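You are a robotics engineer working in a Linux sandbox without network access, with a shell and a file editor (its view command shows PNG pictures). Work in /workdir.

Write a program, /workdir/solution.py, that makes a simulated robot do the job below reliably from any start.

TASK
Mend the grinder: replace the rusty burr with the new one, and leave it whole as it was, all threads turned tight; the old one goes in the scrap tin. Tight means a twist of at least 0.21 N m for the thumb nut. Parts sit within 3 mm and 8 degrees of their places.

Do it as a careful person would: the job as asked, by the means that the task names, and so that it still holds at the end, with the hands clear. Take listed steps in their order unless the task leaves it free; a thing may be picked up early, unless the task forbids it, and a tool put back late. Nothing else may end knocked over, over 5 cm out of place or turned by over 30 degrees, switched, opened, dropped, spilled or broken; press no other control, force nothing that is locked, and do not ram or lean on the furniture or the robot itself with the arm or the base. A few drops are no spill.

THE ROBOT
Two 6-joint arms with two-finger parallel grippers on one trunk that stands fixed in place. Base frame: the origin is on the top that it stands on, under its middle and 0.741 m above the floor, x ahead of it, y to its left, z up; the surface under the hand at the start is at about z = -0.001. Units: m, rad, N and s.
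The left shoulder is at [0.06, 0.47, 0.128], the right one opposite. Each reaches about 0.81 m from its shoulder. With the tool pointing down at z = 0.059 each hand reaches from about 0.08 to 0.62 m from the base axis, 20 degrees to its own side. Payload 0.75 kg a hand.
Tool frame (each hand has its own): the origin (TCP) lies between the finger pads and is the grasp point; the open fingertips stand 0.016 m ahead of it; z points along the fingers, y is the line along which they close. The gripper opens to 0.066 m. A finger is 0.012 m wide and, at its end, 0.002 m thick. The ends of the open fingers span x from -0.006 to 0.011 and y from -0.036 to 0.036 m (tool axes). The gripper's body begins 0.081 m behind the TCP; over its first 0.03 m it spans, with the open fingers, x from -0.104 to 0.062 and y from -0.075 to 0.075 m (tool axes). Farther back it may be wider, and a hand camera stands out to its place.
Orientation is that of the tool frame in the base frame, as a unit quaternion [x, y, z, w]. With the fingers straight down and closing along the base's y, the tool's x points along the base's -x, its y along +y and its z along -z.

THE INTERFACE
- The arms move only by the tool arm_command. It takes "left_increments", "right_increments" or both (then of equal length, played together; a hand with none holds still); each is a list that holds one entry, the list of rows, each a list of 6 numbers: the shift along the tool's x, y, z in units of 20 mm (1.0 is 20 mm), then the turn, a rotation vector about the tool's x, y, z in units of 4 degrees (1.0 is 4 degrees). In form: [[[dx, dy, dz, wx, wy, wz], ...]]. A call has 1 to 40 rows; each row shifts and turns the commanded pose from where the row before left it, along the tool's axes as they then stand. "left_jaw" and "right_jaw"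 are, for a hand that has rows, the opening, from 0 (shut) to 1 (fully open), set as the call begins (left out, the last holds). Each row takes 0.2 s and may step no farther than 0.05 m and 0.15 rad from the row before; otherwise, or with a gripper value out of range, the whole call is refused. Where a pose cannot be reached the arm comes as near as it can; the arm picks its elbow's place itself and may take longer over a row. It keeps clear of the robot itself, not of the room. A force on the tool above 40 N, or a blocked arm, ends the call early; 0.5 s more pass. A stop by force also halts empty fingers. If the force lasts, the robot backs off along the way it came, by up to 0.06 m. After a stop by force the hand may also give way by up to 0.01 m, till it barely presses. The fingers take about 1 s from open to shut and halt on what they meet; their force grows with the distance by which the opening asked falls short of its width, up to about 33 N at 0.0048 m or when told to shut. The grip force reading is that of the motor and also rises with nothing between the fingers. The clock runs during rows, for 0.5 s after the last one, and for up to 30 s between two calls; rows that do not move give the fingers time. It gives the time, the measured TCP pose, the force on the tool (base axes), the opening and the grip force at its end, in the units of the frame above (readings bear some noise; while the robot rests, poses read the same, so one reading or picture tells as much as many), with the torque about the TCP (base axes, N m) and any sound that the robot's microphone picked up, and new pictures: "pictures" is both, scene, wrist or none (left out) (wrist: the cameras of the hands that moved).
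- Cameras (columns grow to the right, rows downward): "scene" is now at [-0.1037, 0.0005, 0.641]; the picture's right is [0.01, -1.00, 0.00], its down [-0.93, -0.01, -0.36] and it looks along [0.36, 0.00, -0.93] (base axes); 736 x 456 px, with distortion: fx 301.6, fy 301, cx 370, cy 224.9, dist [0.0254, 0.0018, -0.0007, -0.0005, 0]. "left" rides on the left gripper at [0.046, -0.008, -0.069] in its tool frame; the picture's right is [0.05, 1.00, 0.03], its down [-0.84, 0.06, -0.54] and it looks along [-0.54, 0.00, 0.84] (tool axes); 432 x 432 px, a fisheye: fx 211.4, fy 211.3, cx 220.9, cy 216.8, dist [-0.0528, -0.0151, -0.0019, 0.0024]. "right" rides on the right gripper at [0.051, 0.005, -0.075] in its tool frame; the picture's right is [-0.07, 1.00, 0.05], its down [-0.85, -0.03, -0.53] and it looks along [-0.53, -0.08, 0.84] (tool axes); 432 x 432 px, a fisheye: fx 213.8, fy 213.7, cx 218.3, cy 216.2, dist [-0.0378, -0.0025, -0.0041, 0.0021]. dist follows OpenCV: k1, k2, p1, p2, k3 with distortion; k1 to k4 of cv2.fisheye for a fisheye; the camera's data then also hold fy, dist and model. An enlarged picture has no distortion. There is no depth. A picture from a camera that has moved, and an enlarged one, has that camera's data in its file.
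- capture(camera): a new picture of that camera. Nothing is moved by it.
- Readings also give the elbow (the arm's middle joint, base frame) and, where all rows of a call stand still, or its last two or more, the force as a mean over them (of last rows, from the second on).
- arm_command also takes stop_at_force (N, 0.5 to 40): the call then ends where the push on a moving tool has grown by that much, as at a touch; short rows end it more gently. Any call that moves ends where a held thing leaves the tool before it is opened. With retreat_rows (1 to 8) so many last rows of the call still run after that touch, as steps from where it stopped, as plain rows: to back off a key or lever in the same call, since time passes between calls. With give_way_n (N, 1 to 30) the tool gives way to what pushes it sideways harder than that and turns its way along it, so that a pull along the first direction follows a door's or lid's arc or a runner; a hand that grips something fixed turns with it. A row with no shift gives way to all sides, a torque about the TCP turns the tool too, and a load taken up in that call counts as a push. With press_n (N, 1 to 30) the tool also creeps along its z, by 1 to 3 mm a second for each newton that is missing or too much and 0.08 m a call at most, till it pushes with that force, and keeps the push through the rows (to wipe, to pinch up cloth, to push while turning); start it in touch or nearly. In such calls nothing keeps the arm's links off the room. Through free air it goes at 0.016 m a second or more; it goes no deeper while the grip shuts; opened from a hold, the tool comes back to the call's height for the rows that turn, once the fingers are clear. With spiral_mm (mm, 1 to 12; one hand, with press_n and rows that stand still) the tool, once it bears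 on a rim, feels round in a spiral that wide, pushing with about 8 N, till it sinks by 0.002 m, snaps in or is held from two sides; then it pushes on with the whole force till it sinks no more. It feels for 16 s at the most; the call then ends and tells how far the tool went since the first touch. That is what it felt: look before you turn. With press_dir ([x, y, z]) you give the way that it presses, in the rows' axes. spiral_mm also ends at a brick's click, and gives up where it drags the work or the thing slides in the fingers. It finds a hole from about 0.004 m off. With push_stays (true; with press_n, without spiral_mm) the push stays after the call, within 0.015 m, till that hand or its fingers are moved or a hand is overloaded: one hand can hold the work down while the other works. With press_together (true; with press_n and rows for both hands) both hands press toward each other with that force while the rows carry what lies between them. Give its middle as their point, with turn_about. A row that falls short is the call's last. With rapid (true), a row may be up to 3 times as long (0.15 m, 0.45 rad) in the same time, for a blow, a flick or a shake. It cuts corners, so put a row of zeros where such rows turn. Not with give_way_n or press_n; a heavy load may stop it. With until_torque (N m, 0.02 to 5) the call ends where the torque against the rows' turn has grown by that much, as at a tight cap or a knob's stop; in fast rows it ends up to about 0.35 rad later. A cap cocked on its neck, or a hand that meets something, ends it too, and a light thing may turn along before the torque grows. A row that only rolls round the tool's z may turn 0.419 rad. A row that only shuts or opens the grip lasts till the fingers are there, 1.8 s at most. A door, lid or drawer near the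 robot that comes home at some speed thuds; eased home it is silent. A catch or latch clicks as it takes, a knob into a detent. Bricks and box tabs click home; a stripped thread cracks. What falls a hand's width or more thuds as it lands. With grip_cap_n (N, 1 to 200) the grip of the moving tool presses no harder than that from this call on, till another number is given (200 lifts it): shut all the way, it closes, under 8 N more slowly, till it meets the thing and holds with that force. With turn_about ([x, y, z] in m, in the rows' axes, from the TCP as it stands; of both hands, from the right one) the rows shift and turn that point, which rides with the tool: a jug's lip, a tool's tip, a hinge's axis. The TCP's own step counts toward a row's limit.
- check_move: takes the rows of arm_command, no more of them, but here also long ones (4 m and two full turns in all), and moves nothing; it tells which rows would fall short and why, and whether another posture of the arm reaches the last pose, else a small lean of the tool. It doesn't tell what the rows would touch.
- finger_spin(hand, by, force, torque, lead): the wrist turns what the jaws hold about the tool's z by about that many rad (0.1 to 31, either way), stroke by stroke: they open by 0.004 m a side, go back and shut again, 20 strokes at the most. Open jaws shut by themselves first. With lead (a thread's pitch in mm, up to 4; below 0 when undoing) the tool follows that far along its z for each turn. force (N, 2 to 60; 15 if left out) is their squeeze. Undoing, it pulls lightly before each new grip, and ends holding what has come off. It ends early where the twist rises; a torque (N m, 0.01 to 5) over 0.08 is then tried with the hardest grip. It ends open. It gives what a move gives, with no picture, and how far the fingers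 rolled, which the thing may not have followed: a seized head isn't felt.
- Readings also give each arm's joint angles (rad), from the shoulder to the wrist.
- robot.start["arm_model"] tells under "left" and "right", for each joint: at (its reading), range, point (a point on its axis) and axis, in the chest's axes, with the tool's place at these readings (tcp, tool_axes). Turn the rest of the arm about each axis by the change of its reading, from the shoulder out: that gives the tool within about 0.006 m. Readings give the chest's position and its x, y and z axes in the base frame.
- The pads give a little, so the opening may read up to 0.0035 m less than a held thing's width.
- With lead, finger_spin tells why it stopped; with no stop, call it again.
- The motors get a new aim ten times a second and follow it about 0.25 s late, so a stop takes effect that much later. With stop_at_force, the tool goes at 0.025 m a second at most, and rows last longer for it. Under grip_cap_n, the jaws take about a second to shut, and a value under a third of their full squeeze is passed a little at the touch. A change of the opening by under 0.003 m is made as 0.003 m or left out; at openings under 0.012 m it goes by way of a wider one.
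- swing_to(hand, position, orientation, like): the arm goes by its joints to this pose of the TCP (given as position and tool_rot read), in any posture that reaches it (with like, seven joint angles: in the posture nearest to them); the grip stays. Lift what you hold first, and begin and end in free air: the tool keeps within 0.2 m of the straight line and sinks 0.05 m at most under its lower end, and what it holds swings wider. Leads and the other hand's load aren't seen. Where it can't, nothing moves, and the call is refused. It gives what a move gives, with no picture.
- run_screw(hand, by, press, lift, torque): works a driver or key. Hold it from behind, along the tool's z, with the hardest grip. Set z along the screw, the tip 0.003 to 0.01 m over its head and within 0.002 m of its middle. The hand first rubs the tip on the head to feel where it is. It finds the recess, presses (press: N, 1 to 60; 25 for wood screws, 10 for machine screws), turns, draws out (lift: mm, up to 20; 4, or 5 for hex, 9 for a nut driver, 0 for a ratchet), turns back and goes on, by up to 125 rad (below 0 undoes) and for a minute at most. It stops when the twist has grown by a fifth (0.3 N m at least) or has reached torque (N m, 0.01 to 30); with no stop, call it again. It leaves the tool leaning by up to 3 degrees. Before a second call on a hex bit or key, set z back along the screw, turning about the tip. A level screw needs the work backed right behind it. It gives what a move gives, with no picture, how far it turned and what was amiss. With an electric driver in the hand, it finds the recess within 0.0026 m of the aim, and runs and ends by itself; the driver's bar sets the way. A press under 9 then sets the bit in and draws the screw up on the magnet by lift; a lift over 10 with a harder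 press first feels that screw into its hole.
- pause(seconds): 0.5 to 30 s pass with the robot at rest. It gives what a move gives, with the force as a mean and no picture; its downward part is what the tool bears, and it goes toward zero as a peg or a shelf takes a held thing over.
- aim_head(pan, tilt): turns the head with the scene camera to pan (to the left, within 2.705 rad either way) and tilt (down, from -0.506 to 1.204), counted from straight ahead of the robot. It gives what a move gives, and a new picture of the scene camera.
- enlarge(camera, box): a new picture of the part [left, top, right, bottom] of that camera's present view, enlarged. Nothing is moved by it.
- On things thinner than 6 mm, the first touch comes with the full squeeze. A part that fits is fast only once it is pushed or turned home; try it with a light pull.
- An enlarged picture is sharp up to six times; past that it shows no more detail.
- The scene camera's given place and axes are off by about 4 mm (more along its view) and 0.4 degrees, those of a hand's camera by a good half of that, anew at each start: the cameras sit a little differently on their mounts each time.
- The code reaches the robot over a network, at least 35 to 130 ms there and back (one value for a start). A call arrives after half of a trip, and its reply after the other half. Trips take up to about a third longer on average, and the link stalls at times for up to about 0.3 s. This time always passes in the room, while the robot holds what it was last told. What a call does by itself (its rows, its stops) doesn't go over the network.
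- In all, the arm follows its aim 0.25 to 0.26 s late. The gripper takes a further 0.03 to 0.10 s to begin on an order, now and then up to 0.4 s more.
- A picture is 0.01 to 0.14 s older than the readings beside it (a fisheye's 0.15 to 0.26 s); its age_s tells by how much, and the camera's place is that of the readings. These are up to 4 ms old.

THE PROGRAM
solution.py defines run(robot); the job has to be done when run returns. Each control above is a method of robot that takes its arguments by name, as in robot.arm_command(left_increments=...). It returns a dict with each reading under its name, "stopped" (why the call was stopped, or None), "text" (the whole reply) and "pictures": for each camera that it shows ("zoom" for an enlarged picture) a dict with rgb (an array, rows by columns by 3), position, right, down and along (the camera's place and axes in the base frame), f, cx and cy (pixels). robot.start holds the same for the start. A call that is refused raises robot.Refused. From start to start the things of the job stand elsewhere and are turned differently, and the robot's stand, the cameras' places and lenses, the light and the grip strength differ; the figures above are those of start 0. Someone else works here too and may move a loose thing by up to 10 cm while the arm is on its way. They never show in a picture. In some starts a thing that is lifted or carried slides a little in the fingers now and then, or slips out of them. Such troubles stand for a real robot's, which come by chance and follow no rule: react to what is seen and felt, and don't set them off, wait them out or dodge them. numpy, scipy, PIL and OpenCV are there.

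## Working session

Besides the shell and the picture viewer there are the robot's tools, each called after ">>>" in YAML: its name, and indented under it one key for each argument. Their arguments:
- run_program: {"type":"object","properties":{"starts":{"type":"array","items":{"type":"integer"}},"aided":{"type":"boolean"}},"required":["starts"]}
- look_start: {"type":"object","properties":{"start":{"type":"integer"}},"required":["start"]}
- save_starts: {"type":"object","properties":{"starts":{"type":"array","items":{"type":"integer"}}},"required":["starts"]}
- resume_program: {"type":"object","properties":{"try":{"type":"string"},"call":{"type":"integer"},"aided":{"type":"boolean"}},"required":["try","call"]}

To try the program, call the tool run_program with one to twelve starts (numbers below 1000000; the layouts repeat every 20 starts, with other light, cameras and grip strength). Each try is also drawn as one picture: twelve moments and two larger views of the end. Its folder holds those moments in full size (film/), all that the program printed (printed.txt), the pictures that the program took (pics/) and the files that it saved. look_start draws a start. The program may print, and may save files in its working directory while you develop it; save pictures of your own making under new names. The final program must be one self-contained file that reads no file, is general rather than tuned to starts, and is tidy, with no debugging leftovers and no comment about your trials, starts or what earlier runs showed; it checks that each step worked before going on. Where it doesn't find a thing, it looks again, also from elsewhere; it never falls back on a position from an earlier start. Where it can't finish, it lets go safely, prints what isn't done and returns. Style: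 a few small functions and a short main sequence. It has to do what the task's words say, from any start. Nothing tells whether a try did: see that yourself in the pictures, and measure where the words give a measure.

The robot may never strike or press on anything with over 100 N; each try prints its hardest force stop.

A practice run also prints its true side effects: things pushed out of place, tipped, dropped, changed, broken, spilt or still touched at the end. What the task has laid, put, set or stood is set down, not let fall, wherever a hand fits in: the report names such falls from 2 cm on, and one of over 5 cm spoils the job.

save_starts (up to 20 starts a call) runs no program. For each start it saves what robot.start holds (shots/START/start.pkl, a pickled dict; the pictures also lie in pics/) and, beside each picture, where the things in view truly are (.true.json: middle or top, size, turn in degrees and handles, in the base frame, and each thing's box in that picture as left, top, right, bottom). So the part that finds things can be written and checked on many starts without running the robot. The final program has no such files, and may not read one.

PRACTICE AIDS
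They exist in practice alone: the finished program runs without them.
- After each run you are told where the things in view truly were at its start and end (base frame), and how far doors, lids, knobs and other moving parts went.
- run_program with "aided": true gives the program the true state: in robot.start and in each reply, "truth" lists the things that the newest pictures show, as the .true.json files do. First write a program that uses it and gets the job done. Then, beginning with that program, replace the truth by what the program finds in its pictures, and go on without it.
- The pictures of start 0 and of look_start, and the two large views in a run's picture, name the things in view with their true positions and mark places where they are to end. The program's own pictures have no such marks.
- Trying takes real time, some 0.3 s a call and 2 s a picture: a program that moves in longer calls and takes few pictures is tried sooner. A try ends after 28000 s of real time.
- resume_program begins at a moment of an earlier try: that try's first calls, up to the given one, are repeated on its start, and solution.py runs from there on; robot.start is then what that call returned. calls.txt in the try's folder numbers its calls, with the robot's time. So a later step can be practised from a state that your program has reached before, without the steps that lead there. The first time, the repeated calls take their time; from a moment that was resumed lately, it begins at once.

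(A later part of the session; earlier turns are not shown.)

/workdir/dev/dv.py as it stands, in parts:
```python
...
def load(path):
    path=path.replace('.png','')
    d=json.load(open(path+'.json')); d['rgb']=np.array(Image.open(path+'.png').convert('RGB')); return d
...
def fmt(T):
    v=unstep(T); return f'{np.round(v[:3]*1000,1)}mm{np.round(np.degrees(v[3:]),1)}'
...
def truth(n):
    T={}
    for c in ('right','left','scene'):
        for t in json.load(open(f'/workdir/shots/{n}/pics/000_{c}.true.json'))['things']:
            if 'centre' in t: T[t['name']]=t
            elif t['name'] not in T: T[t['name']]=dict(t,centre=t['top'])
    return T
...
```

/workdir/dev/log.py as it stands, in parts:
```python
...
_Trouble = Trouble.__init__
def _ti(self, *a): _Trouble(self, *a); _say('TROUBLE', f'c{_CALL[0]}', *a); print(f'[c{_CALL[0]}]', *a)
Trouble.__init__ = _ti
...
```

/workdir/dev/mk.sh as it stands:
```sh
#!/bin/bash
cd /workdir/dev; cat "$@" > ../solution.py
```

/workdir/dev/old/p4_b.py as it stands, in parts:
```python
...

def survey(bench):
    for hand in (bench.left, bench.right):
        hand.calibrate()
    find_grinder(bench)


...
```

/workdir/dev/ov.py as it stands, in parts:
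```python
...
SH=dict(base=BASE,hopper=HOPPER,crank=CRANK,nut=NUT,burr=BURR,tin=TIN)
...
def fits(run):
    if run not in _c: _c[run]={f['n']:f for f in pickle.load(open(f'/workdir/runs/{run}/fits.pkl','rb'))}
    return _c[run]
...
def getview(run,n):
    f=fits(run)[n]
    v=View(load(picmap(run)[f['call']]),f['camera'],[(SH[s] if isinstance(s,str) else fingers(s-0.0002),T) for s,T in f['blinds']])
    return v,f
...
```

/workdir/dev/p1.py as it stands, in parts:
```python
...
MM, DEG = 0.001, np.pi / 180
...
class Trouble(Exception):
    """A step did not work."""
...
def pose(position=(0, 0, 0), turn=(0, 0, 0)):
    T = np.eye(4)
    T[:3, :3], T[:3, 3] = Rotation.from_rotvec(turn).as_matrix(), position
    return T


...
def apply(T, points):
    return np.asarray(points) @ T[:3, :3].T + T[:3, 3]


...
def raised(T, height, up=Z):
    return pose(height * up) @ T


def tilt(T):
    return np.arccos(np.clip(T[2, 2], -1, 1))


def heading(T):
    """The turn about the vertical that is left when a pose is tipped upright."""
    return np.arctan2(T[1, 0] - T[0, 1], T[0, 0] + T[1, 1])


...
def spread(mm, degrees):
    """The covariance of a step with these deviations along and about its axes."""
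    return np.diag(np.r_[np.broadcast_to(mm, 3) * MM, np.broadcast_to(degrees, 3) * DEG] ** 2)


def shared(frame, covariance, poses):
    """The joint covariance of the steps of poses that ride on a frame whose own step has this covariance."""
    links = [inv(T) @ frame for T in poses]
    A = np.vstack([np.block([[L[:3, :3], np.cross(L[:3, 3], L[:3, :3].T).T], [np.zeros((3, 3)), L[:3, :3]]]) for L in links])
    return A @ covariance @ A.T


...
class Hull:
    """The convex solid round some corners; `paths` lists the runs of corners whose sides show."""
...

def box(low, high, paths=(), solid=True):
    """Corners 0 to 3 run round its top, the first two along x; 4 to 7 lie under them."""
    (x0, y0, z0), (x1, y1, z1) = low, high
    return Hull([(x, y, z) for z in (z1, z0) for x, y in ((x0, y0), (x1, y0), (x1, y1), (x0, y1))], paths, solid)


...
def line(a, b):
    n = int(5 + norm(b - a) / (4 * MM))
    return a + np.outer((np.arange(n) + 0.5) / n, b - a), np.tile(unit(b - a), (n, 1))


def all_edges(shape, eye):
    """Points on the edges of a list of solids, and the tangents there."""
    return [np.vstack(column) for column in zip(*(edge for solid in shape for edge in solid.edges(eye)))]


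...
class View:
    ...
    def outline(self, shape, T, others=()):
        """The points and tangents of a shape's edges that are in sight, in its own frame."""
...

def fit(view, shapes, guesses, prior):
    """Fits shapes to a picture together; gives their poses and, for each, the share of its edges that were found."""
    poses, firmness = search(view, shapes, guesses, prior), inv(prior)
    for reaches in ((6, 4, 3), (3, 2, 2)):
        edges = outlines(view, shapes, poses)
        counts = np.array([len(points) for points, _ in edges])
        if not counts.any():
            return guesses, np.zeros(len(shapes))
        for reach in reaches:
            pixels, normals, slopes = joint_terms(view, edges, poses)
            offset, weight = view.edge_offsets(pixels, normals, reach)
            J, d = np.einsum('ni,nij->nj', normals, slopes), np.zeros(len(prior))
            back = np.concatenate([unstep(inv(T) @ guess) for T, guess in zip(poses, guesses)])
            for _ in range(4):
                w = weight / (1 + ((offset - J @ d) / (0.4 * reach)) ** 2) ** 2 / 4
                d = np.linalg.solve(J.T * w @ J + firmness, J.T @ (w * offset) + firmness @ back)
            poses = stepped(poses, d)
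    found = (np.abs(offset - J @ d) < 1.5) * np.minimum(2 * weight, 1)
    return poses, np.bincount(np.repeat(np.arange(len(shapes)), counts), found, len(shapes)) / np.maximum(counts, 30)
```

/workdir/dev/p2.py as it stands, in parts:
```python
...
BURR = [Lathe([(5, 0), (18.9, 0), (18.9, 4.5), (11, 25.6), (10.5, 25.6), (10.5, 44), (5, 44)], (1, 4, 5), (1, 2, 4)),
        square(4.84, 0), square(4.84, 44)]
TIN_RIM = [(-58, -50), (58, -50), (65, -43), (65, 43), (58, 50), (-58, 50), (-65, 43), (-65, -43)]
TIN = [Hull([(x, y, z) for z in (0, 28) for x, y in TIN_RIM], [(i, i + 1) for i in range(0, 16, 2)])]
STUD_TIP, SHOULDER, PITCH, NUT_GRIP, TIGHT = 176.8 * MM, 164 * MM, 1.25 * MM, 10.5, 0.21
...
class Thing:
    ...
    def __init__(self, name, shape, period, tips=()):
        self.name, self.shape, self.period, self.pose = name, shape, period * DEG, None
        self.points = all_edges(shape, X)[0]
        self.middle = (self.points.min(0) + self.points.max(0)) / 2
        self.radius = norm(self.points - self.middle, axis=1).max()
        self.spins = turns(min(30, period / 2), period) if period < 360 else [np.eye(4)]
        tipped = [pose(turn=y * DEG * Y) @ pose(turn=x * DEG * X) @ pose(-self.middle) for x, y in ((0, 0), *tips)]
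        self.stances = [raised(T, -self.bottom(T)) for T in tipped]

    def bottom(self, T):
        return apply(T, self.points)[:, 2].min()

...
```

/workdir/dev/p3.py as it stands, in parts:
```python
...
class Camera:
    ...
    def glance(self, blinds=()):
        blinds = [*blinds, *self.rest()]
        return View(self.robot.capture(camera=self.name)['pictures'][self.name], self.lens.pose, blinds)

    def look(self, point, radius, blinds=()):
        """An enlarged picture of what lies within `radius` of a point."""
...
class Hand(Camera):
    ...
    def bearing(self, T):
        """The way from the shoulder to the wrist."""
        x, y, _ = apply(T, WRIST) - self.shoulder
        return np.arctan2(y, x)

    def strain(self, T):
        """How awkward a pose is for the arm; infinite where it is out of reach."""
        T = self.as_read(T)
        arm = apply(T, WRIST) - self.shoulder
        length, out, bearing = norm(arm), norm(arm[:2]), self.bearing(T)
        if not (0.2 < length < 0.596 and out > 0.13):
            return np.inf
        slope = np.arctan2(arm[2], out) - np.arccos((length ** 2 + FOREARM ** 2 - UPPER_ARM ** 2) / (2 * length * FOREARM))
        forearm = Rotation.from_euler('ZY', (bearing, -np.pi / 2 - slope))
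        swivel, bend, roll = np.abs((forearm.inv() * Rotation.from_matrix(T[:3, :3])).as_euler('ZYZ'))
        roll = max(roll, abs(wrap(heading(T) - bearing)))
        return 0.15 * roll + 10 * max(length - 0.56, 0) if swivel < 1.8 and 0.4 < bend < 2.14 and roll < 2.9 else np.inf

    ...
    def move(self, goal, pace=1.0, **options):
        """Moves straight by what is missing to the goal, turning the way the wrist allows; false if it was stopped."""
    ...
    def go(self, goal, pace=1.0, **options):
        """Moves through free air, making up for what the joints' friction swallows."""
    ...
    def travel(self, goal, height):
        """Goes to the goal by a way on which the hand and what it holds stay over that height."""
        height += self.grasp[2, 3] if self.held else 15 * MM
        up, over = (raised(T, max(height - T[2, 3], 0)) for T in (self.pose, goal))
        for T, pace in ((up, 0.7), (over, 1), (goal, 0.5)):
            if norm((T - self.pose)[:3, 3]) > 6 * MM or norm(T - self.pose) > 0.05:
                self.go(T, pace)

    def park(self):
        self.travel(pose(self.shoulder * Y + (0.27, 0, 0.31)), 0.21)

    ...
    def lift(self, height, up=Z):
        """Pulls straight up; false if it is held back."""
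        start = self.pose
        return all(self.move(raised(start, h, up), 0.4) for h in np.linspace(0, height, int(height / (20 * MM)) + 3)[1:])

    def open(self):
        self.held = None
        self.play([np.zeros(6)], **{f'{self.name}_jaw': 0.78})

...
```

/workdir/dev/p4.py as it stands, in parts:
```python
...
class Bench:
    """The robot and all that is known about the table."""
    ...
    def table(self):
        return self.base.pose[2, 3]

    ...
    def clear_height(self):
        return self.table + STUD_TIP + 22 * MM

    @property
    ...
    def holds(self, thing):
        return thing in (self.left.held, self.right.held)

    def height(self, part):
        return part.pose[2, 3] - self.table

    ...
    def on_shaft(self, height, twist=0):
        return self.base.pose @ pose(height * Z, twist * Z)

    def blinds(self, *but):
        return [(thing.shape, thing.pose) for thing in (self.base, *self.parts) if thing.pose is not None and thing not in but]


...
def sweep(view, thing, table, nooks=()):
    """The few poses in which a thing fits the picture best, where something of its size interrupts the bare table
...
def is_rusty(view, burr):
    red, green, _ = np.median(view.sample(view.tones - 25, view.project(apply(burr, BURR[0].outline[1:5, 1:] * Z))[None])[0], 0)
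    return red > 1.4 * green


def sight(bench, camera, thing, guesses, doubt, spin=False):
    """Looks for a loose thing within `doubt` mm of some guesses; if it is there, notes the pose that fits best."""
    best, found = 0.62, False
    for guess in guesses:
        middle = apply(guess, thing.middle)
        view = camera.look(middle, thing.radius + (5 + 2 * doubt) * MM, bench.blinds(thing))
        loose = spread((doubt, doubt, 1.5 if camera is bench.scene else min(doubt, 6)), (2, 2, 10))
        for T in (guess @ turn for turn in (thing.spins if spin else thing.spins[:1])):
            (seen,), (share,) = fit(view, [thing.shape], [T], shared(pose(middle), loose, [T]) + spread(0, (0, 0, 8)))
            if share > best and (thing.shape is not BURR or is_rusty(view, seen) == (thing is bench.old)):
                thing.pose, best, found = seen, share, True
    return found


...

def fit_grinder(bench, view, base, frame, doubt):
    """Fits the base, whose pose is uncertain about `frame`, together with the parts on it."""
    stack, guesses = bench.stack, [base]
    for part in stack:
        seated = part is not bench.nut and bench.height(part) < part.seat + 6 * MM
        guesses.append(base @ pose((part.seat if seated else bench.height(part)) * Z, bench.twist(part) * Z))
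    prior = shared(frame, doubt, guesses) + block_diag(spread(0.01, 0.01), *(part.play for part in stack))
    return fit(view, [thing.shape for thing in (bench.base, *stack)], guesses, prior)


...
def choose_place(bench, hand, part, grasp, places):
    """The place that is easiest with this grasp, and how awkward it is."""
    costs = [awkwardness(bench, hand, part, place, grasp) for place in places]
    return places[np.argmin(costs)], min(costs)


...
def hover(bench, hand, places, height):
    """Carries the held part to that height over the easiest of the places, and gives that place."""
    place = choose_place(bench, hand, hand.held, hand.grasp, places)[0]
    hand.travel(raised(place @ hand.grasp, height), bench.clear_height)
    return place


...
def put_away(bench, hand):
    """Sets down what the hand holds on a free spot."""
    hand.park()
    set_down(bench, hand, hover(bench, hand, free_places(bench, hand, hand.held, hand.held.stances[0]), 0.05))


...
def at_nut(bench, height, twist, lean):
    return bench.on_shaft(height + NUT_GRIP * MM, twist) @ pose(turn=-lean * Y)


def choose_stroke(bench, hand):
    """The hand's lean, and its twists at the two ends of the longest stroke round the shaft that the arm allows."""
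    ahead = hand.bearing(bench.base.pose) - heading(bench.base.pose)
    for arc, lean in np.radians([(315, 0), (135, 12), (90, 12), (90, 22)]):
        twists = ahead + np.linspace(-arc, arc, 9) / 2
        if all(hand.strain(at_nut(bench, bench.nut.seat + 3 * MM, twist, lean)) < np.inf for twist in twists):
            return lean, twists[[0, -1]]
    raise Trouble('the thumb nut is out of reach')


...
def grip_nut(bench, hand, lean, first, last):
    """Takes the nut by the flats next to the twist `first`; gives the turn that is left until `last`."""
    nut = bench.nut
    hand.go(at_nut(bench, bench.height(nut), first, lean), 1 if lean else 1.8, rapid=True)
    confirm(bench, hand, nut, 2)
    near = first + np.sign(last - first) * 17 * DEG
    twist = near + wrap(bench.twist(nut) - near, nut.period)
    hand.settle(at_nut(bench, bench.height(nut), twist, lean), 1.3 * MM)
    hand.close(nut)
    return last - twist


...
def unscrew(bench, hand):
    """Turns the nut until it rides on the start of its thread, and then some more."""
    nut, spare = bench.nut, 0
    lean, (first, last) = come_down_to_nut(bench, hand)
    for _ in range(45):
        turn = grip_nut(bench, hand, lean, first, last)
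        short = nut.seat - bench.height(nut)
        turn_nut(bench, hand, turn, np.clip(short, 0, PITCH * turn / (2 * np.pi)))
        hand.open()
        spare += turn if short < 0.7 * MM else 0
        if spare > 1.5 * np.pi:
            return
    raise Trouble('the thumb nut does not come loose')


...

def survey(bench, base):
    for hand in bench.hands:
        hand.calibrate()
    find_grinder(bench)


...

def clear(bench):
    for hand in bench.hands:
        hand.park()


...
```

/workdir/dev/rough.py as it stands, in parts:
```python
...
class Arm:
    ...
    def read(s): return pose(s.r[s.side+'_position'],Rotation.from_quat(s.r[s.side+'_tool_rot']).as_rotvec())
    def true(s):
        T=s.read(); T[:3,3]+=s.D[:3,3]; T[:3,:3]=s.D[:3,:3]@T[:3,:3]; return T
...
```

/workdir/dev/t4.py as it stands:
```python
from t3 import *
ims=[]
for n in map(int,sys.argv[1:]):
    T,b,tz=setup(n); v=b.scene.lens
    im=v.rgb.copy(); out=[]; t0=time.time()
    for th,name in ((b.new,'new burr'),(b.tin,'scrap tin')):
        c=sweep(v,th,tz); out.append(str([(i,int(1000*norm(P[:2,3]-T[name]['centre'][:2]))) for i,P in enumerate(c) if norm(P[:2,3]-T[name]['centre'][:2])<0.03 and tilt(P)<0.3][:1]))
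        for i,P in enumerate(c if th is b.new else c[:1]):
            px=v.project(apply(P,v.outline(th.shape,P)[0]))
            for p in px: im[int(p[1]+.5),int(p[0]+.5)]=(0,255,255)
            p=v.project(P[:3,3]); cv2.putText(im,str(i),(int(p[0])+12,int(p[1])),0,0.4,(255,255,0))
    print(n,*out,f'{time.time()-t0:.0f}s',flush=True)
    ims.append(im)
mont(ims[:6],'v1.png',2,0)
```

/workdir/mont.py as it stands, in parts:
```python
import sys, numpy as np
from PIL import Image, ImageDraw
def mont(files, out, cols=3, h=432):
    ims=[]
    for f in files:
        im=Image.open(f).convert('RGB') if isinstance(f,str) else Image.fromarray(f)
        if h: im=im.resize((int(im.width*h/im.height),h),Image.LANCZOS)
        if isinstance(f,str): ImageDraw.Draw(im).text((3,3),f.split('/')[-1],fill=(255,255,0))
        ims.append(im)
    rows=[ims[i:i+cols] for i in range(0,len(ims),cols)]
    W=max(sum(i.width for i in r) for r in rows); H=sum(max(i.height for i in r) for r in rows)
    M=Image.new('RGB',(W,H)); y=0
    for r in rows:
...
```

View /workdir/dev/v1.png

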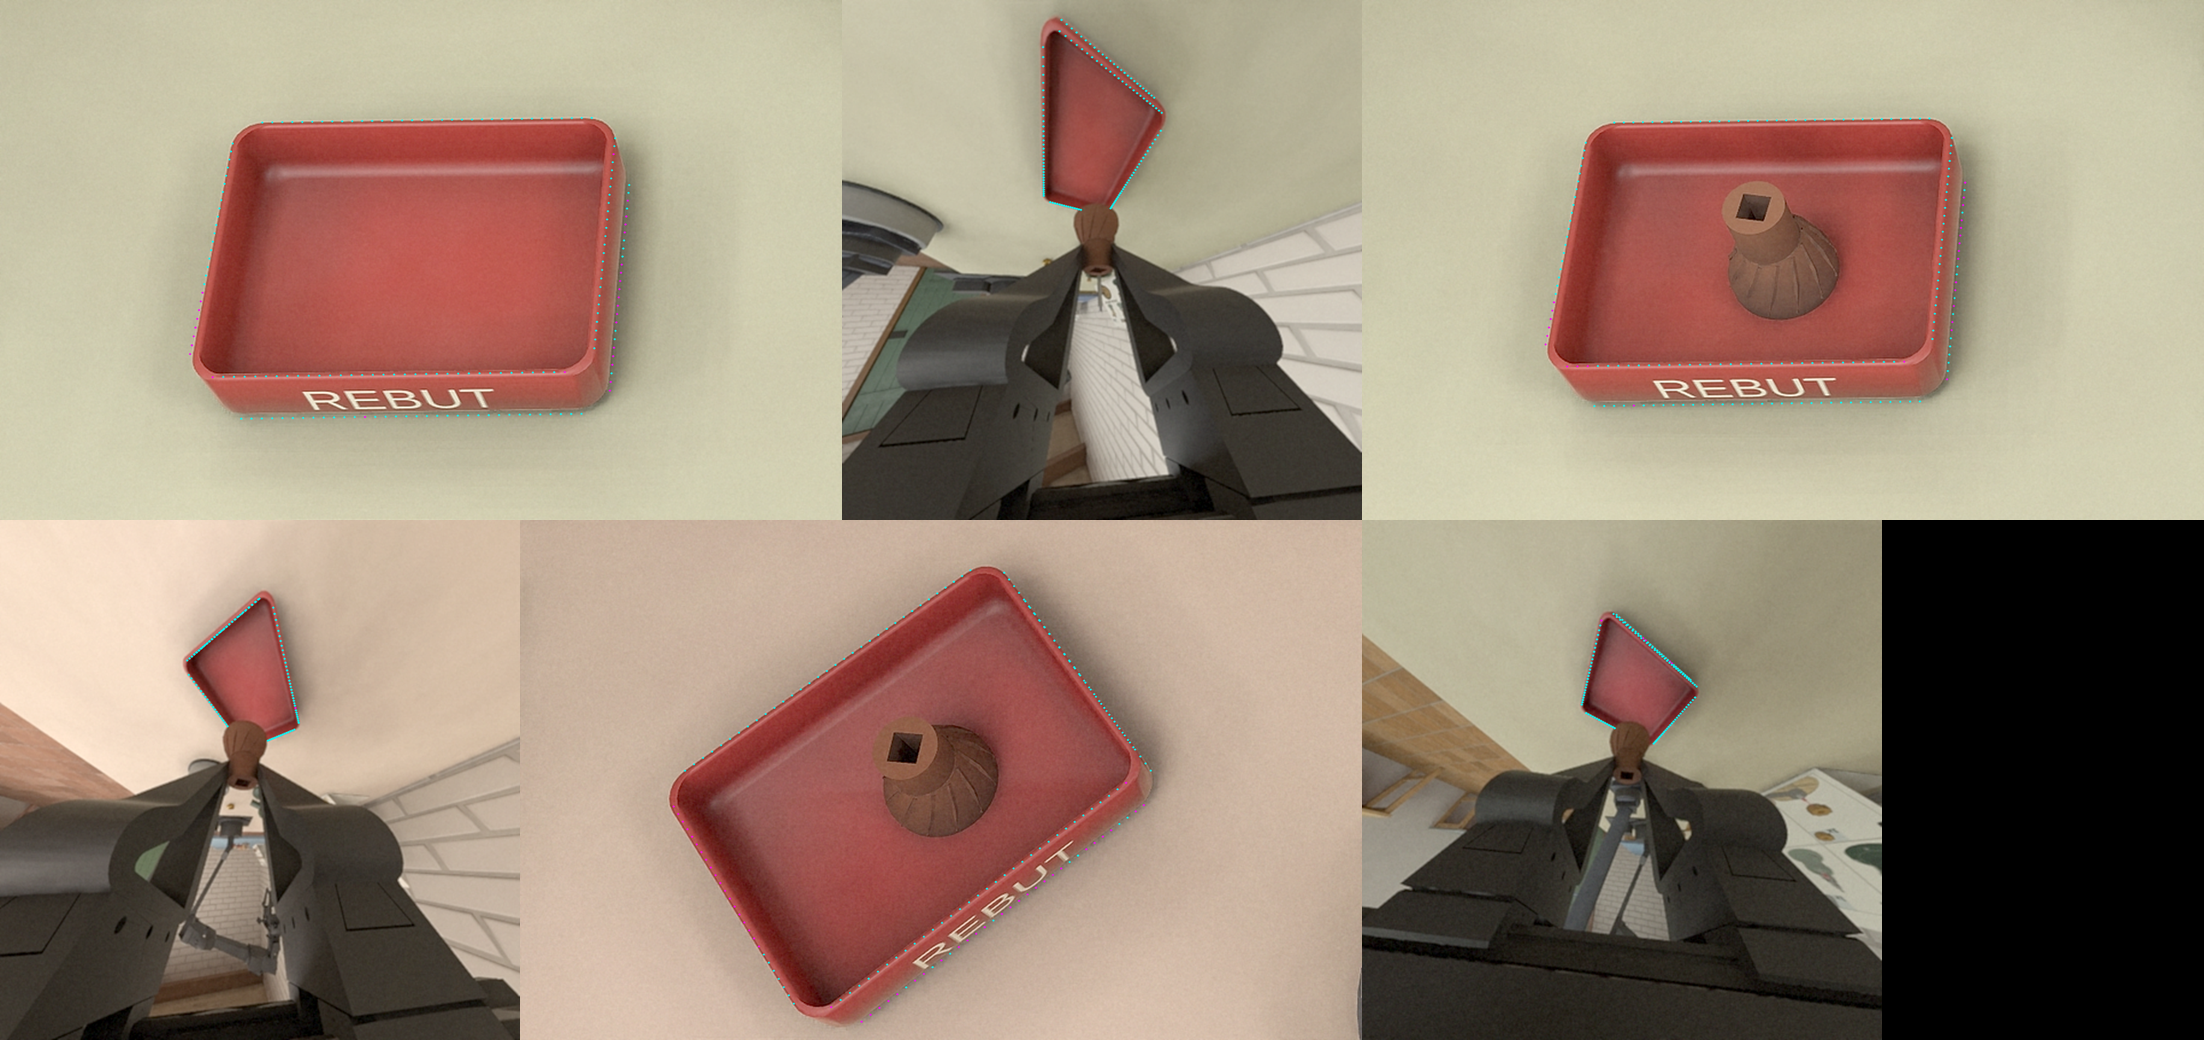

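```bash
cd /workdir/dev; cat > t6.py <<'E'
from ov import *
def tin(ro,zo,ri,zi,rb,zb):
    def rim(d,z): return [(sx*(x-d),sy*(y-d),z) for x,y,sx,sy in ((57,50,-1,-1),(57,50,1,-1),(65,42,1,-1),(65,42,1,1),(57,50,1,1),(57,50,-1,1),(65,42,-1,1),(65,42,-1,-1))]
    return [Hull(rim(ro,zo)+rim(ri,zi)+rim(rb,zb),[(i,i+1) for i in range(0,24,2)])]
data=[getview(*a) for a in (('017_start16',144),('017_start16',210),('017_start5',106),('017_start14',180),('017_start16',207),('017_start5',103),('017_start14',177))]
for p in [(0,27,4,28,2,1.5),(0,27,4.5,27.5,3,1.5),(0.3,27,4,27.5,2,3),(0.3,27,3.5,27.5,3,2),(0.3,27,4,27.5,4,2),(0.3,27,5,27.5,3,2)]:
    S=tin(*p); out=[]
    for v,f in data:
        T=f['poses'][0]; T=pose(T[:3,3],heading(T)*Z)
        (P,),(q,)=fit(v,[S],[T],spread((4,4,1.5),(1,1,5))); out.append(f'{q:.2f}/{tilt(P)/DEG:.1f}')
    print(p,*out)
E
python3 t6.py
```

```text
(0, 27, 4, 28, 2, 1.5) 0.61/0.7 0.60/0.4 0.65/0.4 0.59/1.8 0.68/1.3 0.58/0.3 0.73/0.2
(0, 27, 4.5, 27.5, 3, 1.5) 0.69/2.7 0.70/2.8 0.74/1.4 0.67/0.8 0.54/0.4 0.66/0.2 0.68/0.3
(0.3, 27, 4, 27.5, 2, 3) 0.60/1.3 0.53/1.3 0.59/1.0 0.47/0.8 0.68/1.3 0.62/0.2 0.73/0.1
(0.3, 27, 3.5, 27.5, 3, 2) 0.71/0.2 0.66/0.4 0.66/1.2 0.54/1.2 0.61/0.2 0.67/0.2 0.74/0.3
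(0.3, 27, 4, 27.5, 4, 2) 0.51/0.8 0.51/0.7 0.57/0.5 0.51/0.3 0.58/0.3 0.62/0.2 0.70/0.3
(0.3, 27, 5, 27.5, 3, 2) 0.68/1.0 0.64/1.2 0.79/2.5 0.50/1.2 0.54/0.1 0.60/0.3 0.65/0.2
```

```bash
cd /workdir/dev; cat > t6.py <<'E'
from ov import *
class Tray(Hull):
    def edges(self, eye):
        for top, foot in zip(*self.corners.reshape(2, -1, 2, 3)):
            yield line(*(foot if np.cross(top[1] - top[0], top[0] - foot[0]) @ (eye - top[0]) > 0 else top))
def tin(ro,zo,rb,zb):
    def rim(d,z): return [(sx*(x-d),sy*(y-d),z) for x,y,sx,sy in ((57,50,-1,-1),(57,50,1,-1),(65,42,1,-1),(65,42,1,1),(57,50,1,1),(57,50,-1,1),(65,42,-1,1),(65,42,-1,-1))]
    return [Tray(rim(ro,zo)+rim(rb,zb))]
data=[getview(*a) for a in (('017_start16',144),('017_start16',210),('017_start5',106),('017_start14',180),('017_start16',207),('017_start5',103),('017_start14',177))]
for p in [(0,27,0,0),(0,27,2,1.5),(0,27,0,4),(0,26.5,1,3),(0,26.5,1,4),(0,26.5,0.5,5),(0,26.5,2,3)]:
    S=tin(*p); out=[]
    for v,f in data:
        T=f['poses'][0]; T=pose(T[:3,3],heading(T)*Z)
        (P,),(q,)=fit(v,[S],[T],spread((4,4,5),(1,1,5))); out.append(f'{q:.2f}/{tilt(P)/DEG:.1f}/{P[2,3]*1e3:.0f}')
    print(p,*out)
E
python3 t6.py
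```

```text
(0, 27, 0, 0) 0.77/1.1/-6 0.85/1.2/-6 0.98/0.4/-8 0.99/0.6/-21 0.99/0.4/-2 0.85/0.2/-12 1.00/0.2/-20
(0, 27, 2, 1.5) 0.96/1.0/3 0.97/0.9/3 0.94/0.3/-8 0.77/0.0/-23 0.99/0.3/-2 0.85/0.4/-12 1.00/0.3/-19
(0, 27, 0, 4) 0.97/0.5/-2 0.97/0.4/-2 0.98/0.3/-9 0.98/0.8/-29 0.99/0.4/-2 0.85/0.2/-12 1.00/0.2/-20
(0, 26.5, 1, 3) 0.97/0.5/2 0.97/0.4/2 0.99/0.3/-7 0.99/0.3/-27 0.99/0.5/-1 0.85/0.4/-12 0.99/0.0/-19
(0, 26.5, 1, 4) 0.97/0.2/3 0.98/0.3/3 0.93/0.3/-7 0.98/0.5/-26 0.99/0.4/-1 0.85/0.4/-12 0.99/0.0/-19
(0, 26.5, 0.5, 5) 0.98/0.2/2 1.00/0.3/2 0.97/0.3/-7 0.99/0.4/-27 0.99/0.5/-1 0.85/0.4/-12 1.00/0.1/-19
(0, 26.5, 2, 3) 0.96/0.4/6 1.00/0.4/6 0.88/0.8/-10 0.97/0.2/-19 0.99/0.2/-1 0.85/0.4/-12 1.00/0.3/-19
```

```bash
cd /workdir/dev; python3 - <<'E'
from dv import *
for n in range(20):
    print(n,[t['size'] for t in json.load(open(f'/workdir/shots/{n}/pics/000_scene.true.json'))['things'] if t['name'] in('scrap tin',)], end=' ')
    if n%2: print()
print({k:set(tuple(truth(n)[k]['size']) for n in range(20) if k in truth(n)) for k in ('new burr','brass hopper','grinder handle','thumb nut')})
E
```

```text
0 [[0.12, 0.09], [0.13, 0.1, 0.028]] 1 [[0.12, 0.09]] 
2 [[0.12, 0.09]] 3 [[0.12, 0.09], [0.13, 0.1, 0.028]] 
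4 [[0.12, 0.09], [0.13, 0.1, 0.028]] 5 [[0.12, 0.09]] 
6 [[0.12, 0.09], [0.13, 0.1, 0.028]] 7 [[0.12, 0.09]] 
8 [[0.12, 0.09], [0.13, 0.1, 0.028]] 9 [[0.12, 0.09], [0.13, 0.1, 0.028]] 
10 [[0.12, 0.09]] 11 [[0.12, 0.09], [0.13, 0.1, 0.028]] 
12 [[0.12, 0.09], [0.13, 0.1, 0.028]] 13 [[0.12, 0.09], [0.13, 0.1, 0.028]] 
14 [[0.12, 0.09]] 15 [[0.12, 0.09], [0.13, 0.1, 0.028]] 
16 [[0.12, 0.09], [0.13, 0.1, 0.028]] 17 [[0.12, 0.09], [0.13, 0.1, 0.028]] 
18 [[0.12, 0.09]] 19 [[0.12, 0.09], [0.13, 0.1, 0.028]] 
{'new burr': {(0.038, 0.038, 0.044)}, 'brass hopper': {(0.092, 0.092, 0.078)}, 'grinder handle': {(0.095, 0.028, 0.036)}, 'thumb nut': {(0.031, 0.031, 0.017)}}
```

```bash
cd /workdir/dev; python3 ov.py 017_start14 180 ; python3 - <<'E'
from ov import *
for r in ('017_start14','017_start5','017_start16','017_start13'):
    F=fits(r)
    f=[f for f in F.values() if 'locate' in f['who']][0]; print(r,'base',fmt(f['guesses'][0]))
    for f in F.values():
        if f['names']==['tin'] and f['shares'][0]>0.7: print('  ',f['n'],f['who'],f['shares'],fmt(f['poses'][0]))
E
```

```text
017_start14 base [166.9 -98.2 -15.1]mm[  0.    0.  -85.5]
   114 sight<find<scrap [0.8146] [ 28.1 177.9 -15.3]mm[  0.7   1.3 144.9]
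   132 sight<find<scrap [0.7027] [-217.8 -412.   -15. ]mm[-0.   4.7 -0. ]
   135 sight<find<scrap [0.7033] [-202.9 -412.   -16.3]mm[ 3.7  3.7 89.9]
   138 sight<find<scrap [0.7473] [-202.8 -487.   -15. ]mm[ 3.7  3.7 89.9]
   177 sight<look_again<scrap [0.963] [ 31.7 177.5 -20.8]mm[  0.6   2.3 144.1]
   180 sight<find<scrap [0.9539] [ 29.1 180.2 -21. ]mm[  1.    2.6 144.9]
017_start5 base [181.9 -79.2  -7.6]mm[  0.    0.  -88.7]
   40 sight<find<scrap [0.9444] [ 79.4 205.5  -7.4]mm[  1.1   2.7 126.9]
   76 sight<find<scrap [0.8137] [-207.6  410.1   -7.3]mm[ 4.   4.  90.2]
   103 sight<look_again<scrap [0.9918] [ 82.5 198.7 -12.9]mm[ -0.3   2.7 125.4]
   106 sight<find<scrap [0.7389] [ 81.1 206.8 -11.7]mm[  0.5   1.9 126.8]
017_start16 base [376.  -30.7  -0.6]mm[ -0.   -0.  -91.8]
   144 sight<find<scrap [0.8271] [288.7 190.2  -1.4]mm[ 1.4  1.4 87.9]
   207 sight<look_again<scrap [1.] [287.1 182.5  -2.2]mm[ 2.4  0.7 87.1]
   210 sight<find<scrap [0.8556] [289.5 190.7  -2.7]mm[ 1.4  1.2 88. ]
017_start13 base [212.3   4.2   0.6]mm[ -0.   -0.  -91.6]
   40 sight<find<scrap [0.8783] [230.5 162.4  -0.5]mm[ 0.6  0.6 58.3]
   64 sight<find<scrap [0.9067] [-210.5  464.     0.9]mm[ 4.3  4.3 90.1]
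```

View /workdir/dev/v1.png

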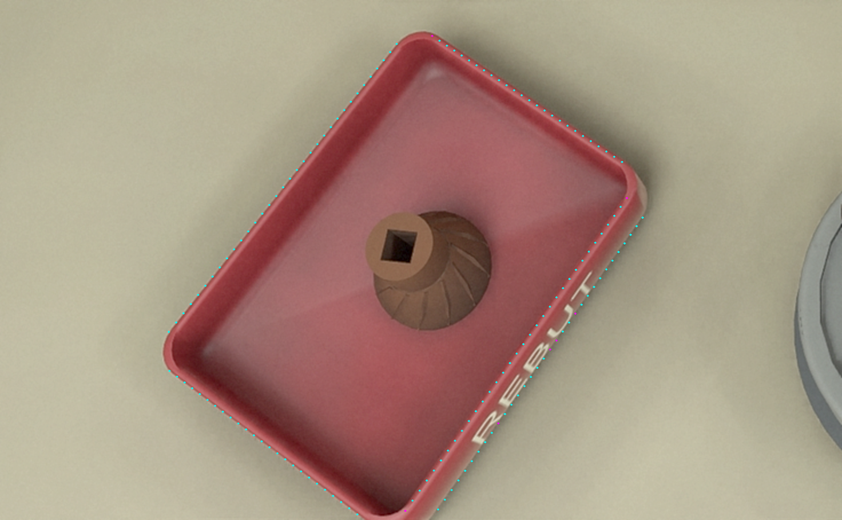

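```bash
cd /workdir/dev; python3 - <<'E'
from ov import *
import collections
D=collections.defaultdict(list)
for r in ('017_start14','017_start5','017_start16'):
    best={}
    for f in fits(r).values():
        if f['who'].startswith(('sight','see_held')) and f['shares'][0]>best.get(f['call'],{'shares':[0.5]})['shares'][0]: best[f['call']]=f
    for f in best.values():
        v,_=getview(r,f['n']); S=SH[f['names'][0]]; n=len(v.outline(S,f['poses'][0])[0])
        D[f['names'][0],f['who'].split('<')[-1] if 'find' not in f['who'] else 'find',len(all_edges(S,X)[0])].append(f"{f['shares'][0]:.2f}/{n}"+('L' if tilt(f['poses'][0])>0.5 else ''))
for k in sorted(D): print(k,*D[k])
E
```

```text
('burr', 'attempt', 240) 0.85/165 0.77/164 0.76/162
('burr', 'find', 240) 0.84/165 0.81/86 0.51/164L 0.89/63 0.54/90L 0.59/49L 0.90/149 0.56/118L 0.58/162L 0.61/154 0.53/175L 0.77/49L 0.94/69 0.79/169 0.51/88L 0.83/159
('burr', 'pick_up', 240) 0.96/145 0.91/148 0.87/144 0.86/145 0.90/145 0.80/158 0.86/163 0.85/163
('burr', 'put_away', 240) 0.84/155
('burr', 'put_on', 240) 0.87/145 0.85/145 0.86/153 0.87/153 0.86/153 0.79/164 0.80/164
('burr', 'scrap', 240) 0.83/164 0.78/164 0.74/162
('burr', 'set_down', 240) 0.79/165 0.76/167 0.84/167 0.87/155
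('crank', 'find', 346) 0.72/244 0.89/263 0.86/250
('crank', 'lay_aside', 346) 0.91/194 0.90/183 0.90/207
('crank', 'pick_up', 346) 0.94/243 0.96/242 0.97/238 0.93/242 0.95/239 0.92/239
('crank', 'put_on', 346) 0.85/187 0.88/188 0.81/182 0.90/180 0.83/193 0.84/192
('crank', 'set_down', 346) 0.95/250 0.97/238 0.94/247
('hopper', 'find', 518) 0.98/365 0.97/439 0.98/438 0.98/436 0.97/437 0.97/437
('hopper', 'lay_aside', 518) 0.96/300 0.96/308
('hopper', 'pick_up', 518) 0.98/375 0.97/358 0.98/375 0.97/355 0.98/375 0.97/358 0.96/389 0.94/374
('hopper', 'put_on', 518) 0.96/316 0.96/316 0.96/304 0.96/304 0.95/312 0.95/312
('hopper', 'set_down', 518) 0.96/373 0.97/373
('nut', 'find', 396) 0.85/191 0.90/183 0.88/192 0.84/186 0.87/181
('nut', 'lay_aside', 396) 0.70/163 0.83/162 0.69/186
('nut', 'pick_up', 396) 0.90/193 0.81/179 0.91/193 0.74/182 0.82/179 0.77/186
('nut', 'put_on', 396) 0.77/170 0.73/167 0.75/172 0.74/172 0.71/189 0.70/189
('nut', 'set_down', 396) 0.76/183 0.73/185 0.79/185
('tin', 'find', 240) 0.81/151 0.51/180 0.70/91 0.75/91 0.64/78 0.51/176 0.95/152 0.94/180 0.58/180 0.57/181 0.59/116 0.56/121 0.57/119 0.81/79 0.65/100 0.68/180 0.74/180 0.83/180 0.52/180 0.53/180 0.54/181 0.62/181 0.59/180 0.53/181 0.86/180
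('tin', 'scrap', 240) 0.96/135 0.99/122 1.00/132
```

```bash
cd /workdir/dev && cat > ed.py <<'E'
def sub(f,*pairs):
    p=f'/workdir/dev/{f}.py'; s=open(p).read()
    for a,b in zip(pairs[::2],pairs[1::2]):
        assert s.count(a)==1,(f,s.count(a),a); s=s.replace(a,b)
    open(p,'w').write(s)
def between(f,a,b,new):
    p=f'/workdir/dev/{f}.py'; s=open(p).read(); assert s.count(a)==1,(a,s.count(a)); i=s.index(a); j=s.index(b,i+1) if b else len(s)
    open(p,'w').write(s[:i]+new+s[j:])
E
python3 - <<'E'
from ed import *
sub('p1','''def box(low''','''class Tray(Hull):
    """A box of which only the silhouette shows; its corners are the ends of its sides' top edges, then of those below."""

    def edges(self, eye):
        for top, foot in zip(*self.corners.reshape(2, -1, 2, 3)):
            yield line(*(foot if np.cross(top[1] - top[0], Z) @ (eye - top[0]) > 0 else top))


def box(low''',
'''def fit(view, shapes, guesses, prior):
    """Fits shapes to a picture together; gives their poses and, for each, the share of its edges that were found."""''',
'''def fit(view, shapes, guesses, prior, least=30):
    """Fits shapes to a picture together; gives their poses and, for each, the share of its edge points in sight
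    (or of `least` points) that were found."""''',
'np.maximum(counts, 30)','np.maximum(counts, least)')
between('p2','TIN_RIM = [','\nSTUD_TIP','''TIN_SIDES = [(-57, -50), (57, -50), (65, -42), (65, 42), (57, 50), (-57, 50), (-65, 42), (-65, -42)]
TIN = [Tray([(x, y, z) for z in (26.5, 4.5) for x, y in TIN_SIDES])]
''')
sub('p2','''        tipped = [pose(turn=y * DEG * Y) @ pose(turn=x * DEG * X) @ pose(-self.middle) for x, y in ((0, 0), *tips)]
        self.stances = [raised(T, -self.bottom(T)) for T in tipped]''','''        tipped = [pose(turn=y * DEG * Y) @ pose(turn=x * DEG * X) @ pose(-self.middle) for x, y in tips]
        self.stances = [pose(-self.middle * (1, 1, 0)), *(raised(T, -self.bottom(T)) for T in tipped)]''')
sub('p3','0.2 < length < 0.596','0.2 < length < 0.603',
'''        return 0.15 * roll + 10 * max(length - 0.56, 0) if swivel < 1.8 and 0.4 < bend < 2.14 and roll < 2.9 else np.inf''',
'''        stretch = np.interp(length, (0.55, 0.58, 0.6), (0, 0.3, 1.5))
        return 0.15 * roll + stretch if swivel < 1.8 and 0.4 < bend < 2.14 and roll < 2.9 else np.inf''',
'''        return all(self.move(raised(start, h, up), 0.4) for h in np.linspace(0, height, int(height / (20 * MM)) + 3)[1:])''',
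'''        for goal in (raised(start, h, up) for h in np.linspace(0, height, int(height / (20 * MM)) + 3)[1:]):
            if not self.move(goal, 0.4) or self.force @ up < -20 and (goal - self.pose)[:3, 3] @ up > 12 * MM:
                return False
        return True''')
between('p4','def sight(','def fit_grinder','''def sight(bench, camera, thing, guesses, doubt, spin=False, best=0.6):
    """Looks for a loose thing within `doubt` mm of some guesses. Where more than the share `best` of its edges is found,
    notes its pose and gives that share."""
    found = 0
    for guess in guesses:
        middle = apply(guess, thing.middle)
        view = camera.look(middle, thing.radius + (5 + 2 * doubt) * MM, bench.blinds(thing))
        loose = spread((doubt, doubt, 1.5 if camera is bench.scene else min(doubt, 6)), (2, 2, 10))
        for T in (guess @ turn for turn in (thing.spins if spin else thing.spins[:1])):
            (seen,), (share,) = fit(view, [thing.shape], [T], shared(pose(middle), loose, [T]) + spread(0, (0, 0, 8)), 110)
            if share > max(best, found) and (thing.shape is not BURR or is_rusty(view, seen) == (thing is bench.old)):
                thing.pose, found = seen, share
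    return found


def clear(bench):
    for hand in bench.hands:
        hand.park()


def cameras(bench):
    """The head's camera, then those of the hands from places over the table."""
    yield bench.scene
    for hand, x, y in ((bench.right, 0.28, -0.2), (bench.left, 0.28, 0.2), (bench.right, 0.14, -0.24), (bench.left, 0.14, 0.24)):
        hand.travel(pose((x, y, 0.29), hand.bearing(pose((x, y, 0))) * Z), bench.clear_height)
        yield hand
        hand.park()


def find(bench, thing):
    """Looks for a loose thing where it was last seen, else searches the shaft and the table for it."""
    if bench.holds(thing) or thing in bench.stack or thing.pose is not None and sight(bench, bench.scene, thing, [thing.pose], 6):
        return
    thing.pose, share = None, 0.6
    perches = [bench.on_shaft(height) for height in (thing.seat, SHOULDER - thing.mouth)] if thing in bench.parts else []
    nooks = [other.pose for other in (bench.base, bench.tin) if other.pose is not None]
    for camera in cameras(bench):
        share = sight(bench, camera, thing, sweep(camera.glance(), thing, bench.table, nooks) + perches, 4, True, share) or share
        if share > 0.71:
            break
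    clear(bench)
    if thing.pose is None:
        raise Trouble(f'the {thing.name} is nowhere to be seen')


''')
sub('p4','''    place = choose_place(bench, hand, hand.held, hand.grasp, places)[0]
    hand.travel''','''    place, cost = choose_place(bench, hand, hand.held, hand.grasp, places)
    if cost == np.inf:
        raise Trouble(f'the place for the {hand.held.name} is out of reach')
    hand.travel''',
'twist, lean)) < np.inf for twist','twist, lean)) < 1.6 for twist',
'''    hand.go(at_nut(bench, bench.height(nut), first, lean), 1 if lean else 1.8, rapid=True)
''','''    if lean:  # a leaning hand sways as it turns, so it has to pass over the crank's knob
        hand.lift(20 * MM)
    hand.go(at_nut(bench, bench.height(nut) + (18 * MM if lean else 0), first, lean), 1 if lean else 1.8, rapid=True)
''','spare > 1.5 * np.pi','spare > 2.8 * np.pi',
'def survey(bench, base)','def survey(bench)')
s=open('p4.py').read(); i=s.rindex('def clear(bench)')
open('p4.py','w').write(s[:i]+'''def let_go(bench):
    for hand in bench.hands:
        if hand.held:
            put_away(bench, hand)
            hand.park()


def attempt(bench, job, *things):
    """Does a step, starting over after trouble; false if it never works."""
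    for _ in range(7):
        try:
            clear(bench)
            job(bench, *things)
            return True
        except bench.troubles as trouble:
            print(f'Trouble: {trouble}.')
    return False


def run(robot):
    bench = Bench(robot)
    steps = [('find the grinder', survey),
             *((f'take off the {part.name}', lay_aside, part) for part in (bench.nut, bench.crank, bench.hopper)),
             ('put the rusty burr in the scrap tin', scrap, bench.old),
             *((f'put on the {part.name}', mount, part) for part in (bench.new, bench.hopper, bench.crank, bench.nut)),
             ('tighten the thumb nut', tighten, bench.nut),
             ('check that the rusty burr is still in the scrap tin', scrap, bench.old)]
    while steps and attempt(bench, *steps[0][1:]):
        steps.pop(0)
    left_over = [words for words, *_ in steps] + ([] if attempt(bench, let_go) else ['get the hands clear'])
    print(f'Not done: {"; ".join(left_over)}.' if left_over else 'The grinder is mended.')
''')
sub('log',"print(f'[c{_CALL[0]}]', *a)","print(f'[c{_CALL[0]}]', end=' ')")
E
./mk.sh p1.py p2.py p3.py p4.py log.py; python3 t4.py 0 4 13 14
```

```text
0 [(0, 12)] [(0, 3)] 10s
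4 [(0, 5)] [(0, 11)] 6s
13 [(0, 2)] [(0, 3)] 8s
14 [(0, 2)] [(0, 6)] 8s
```

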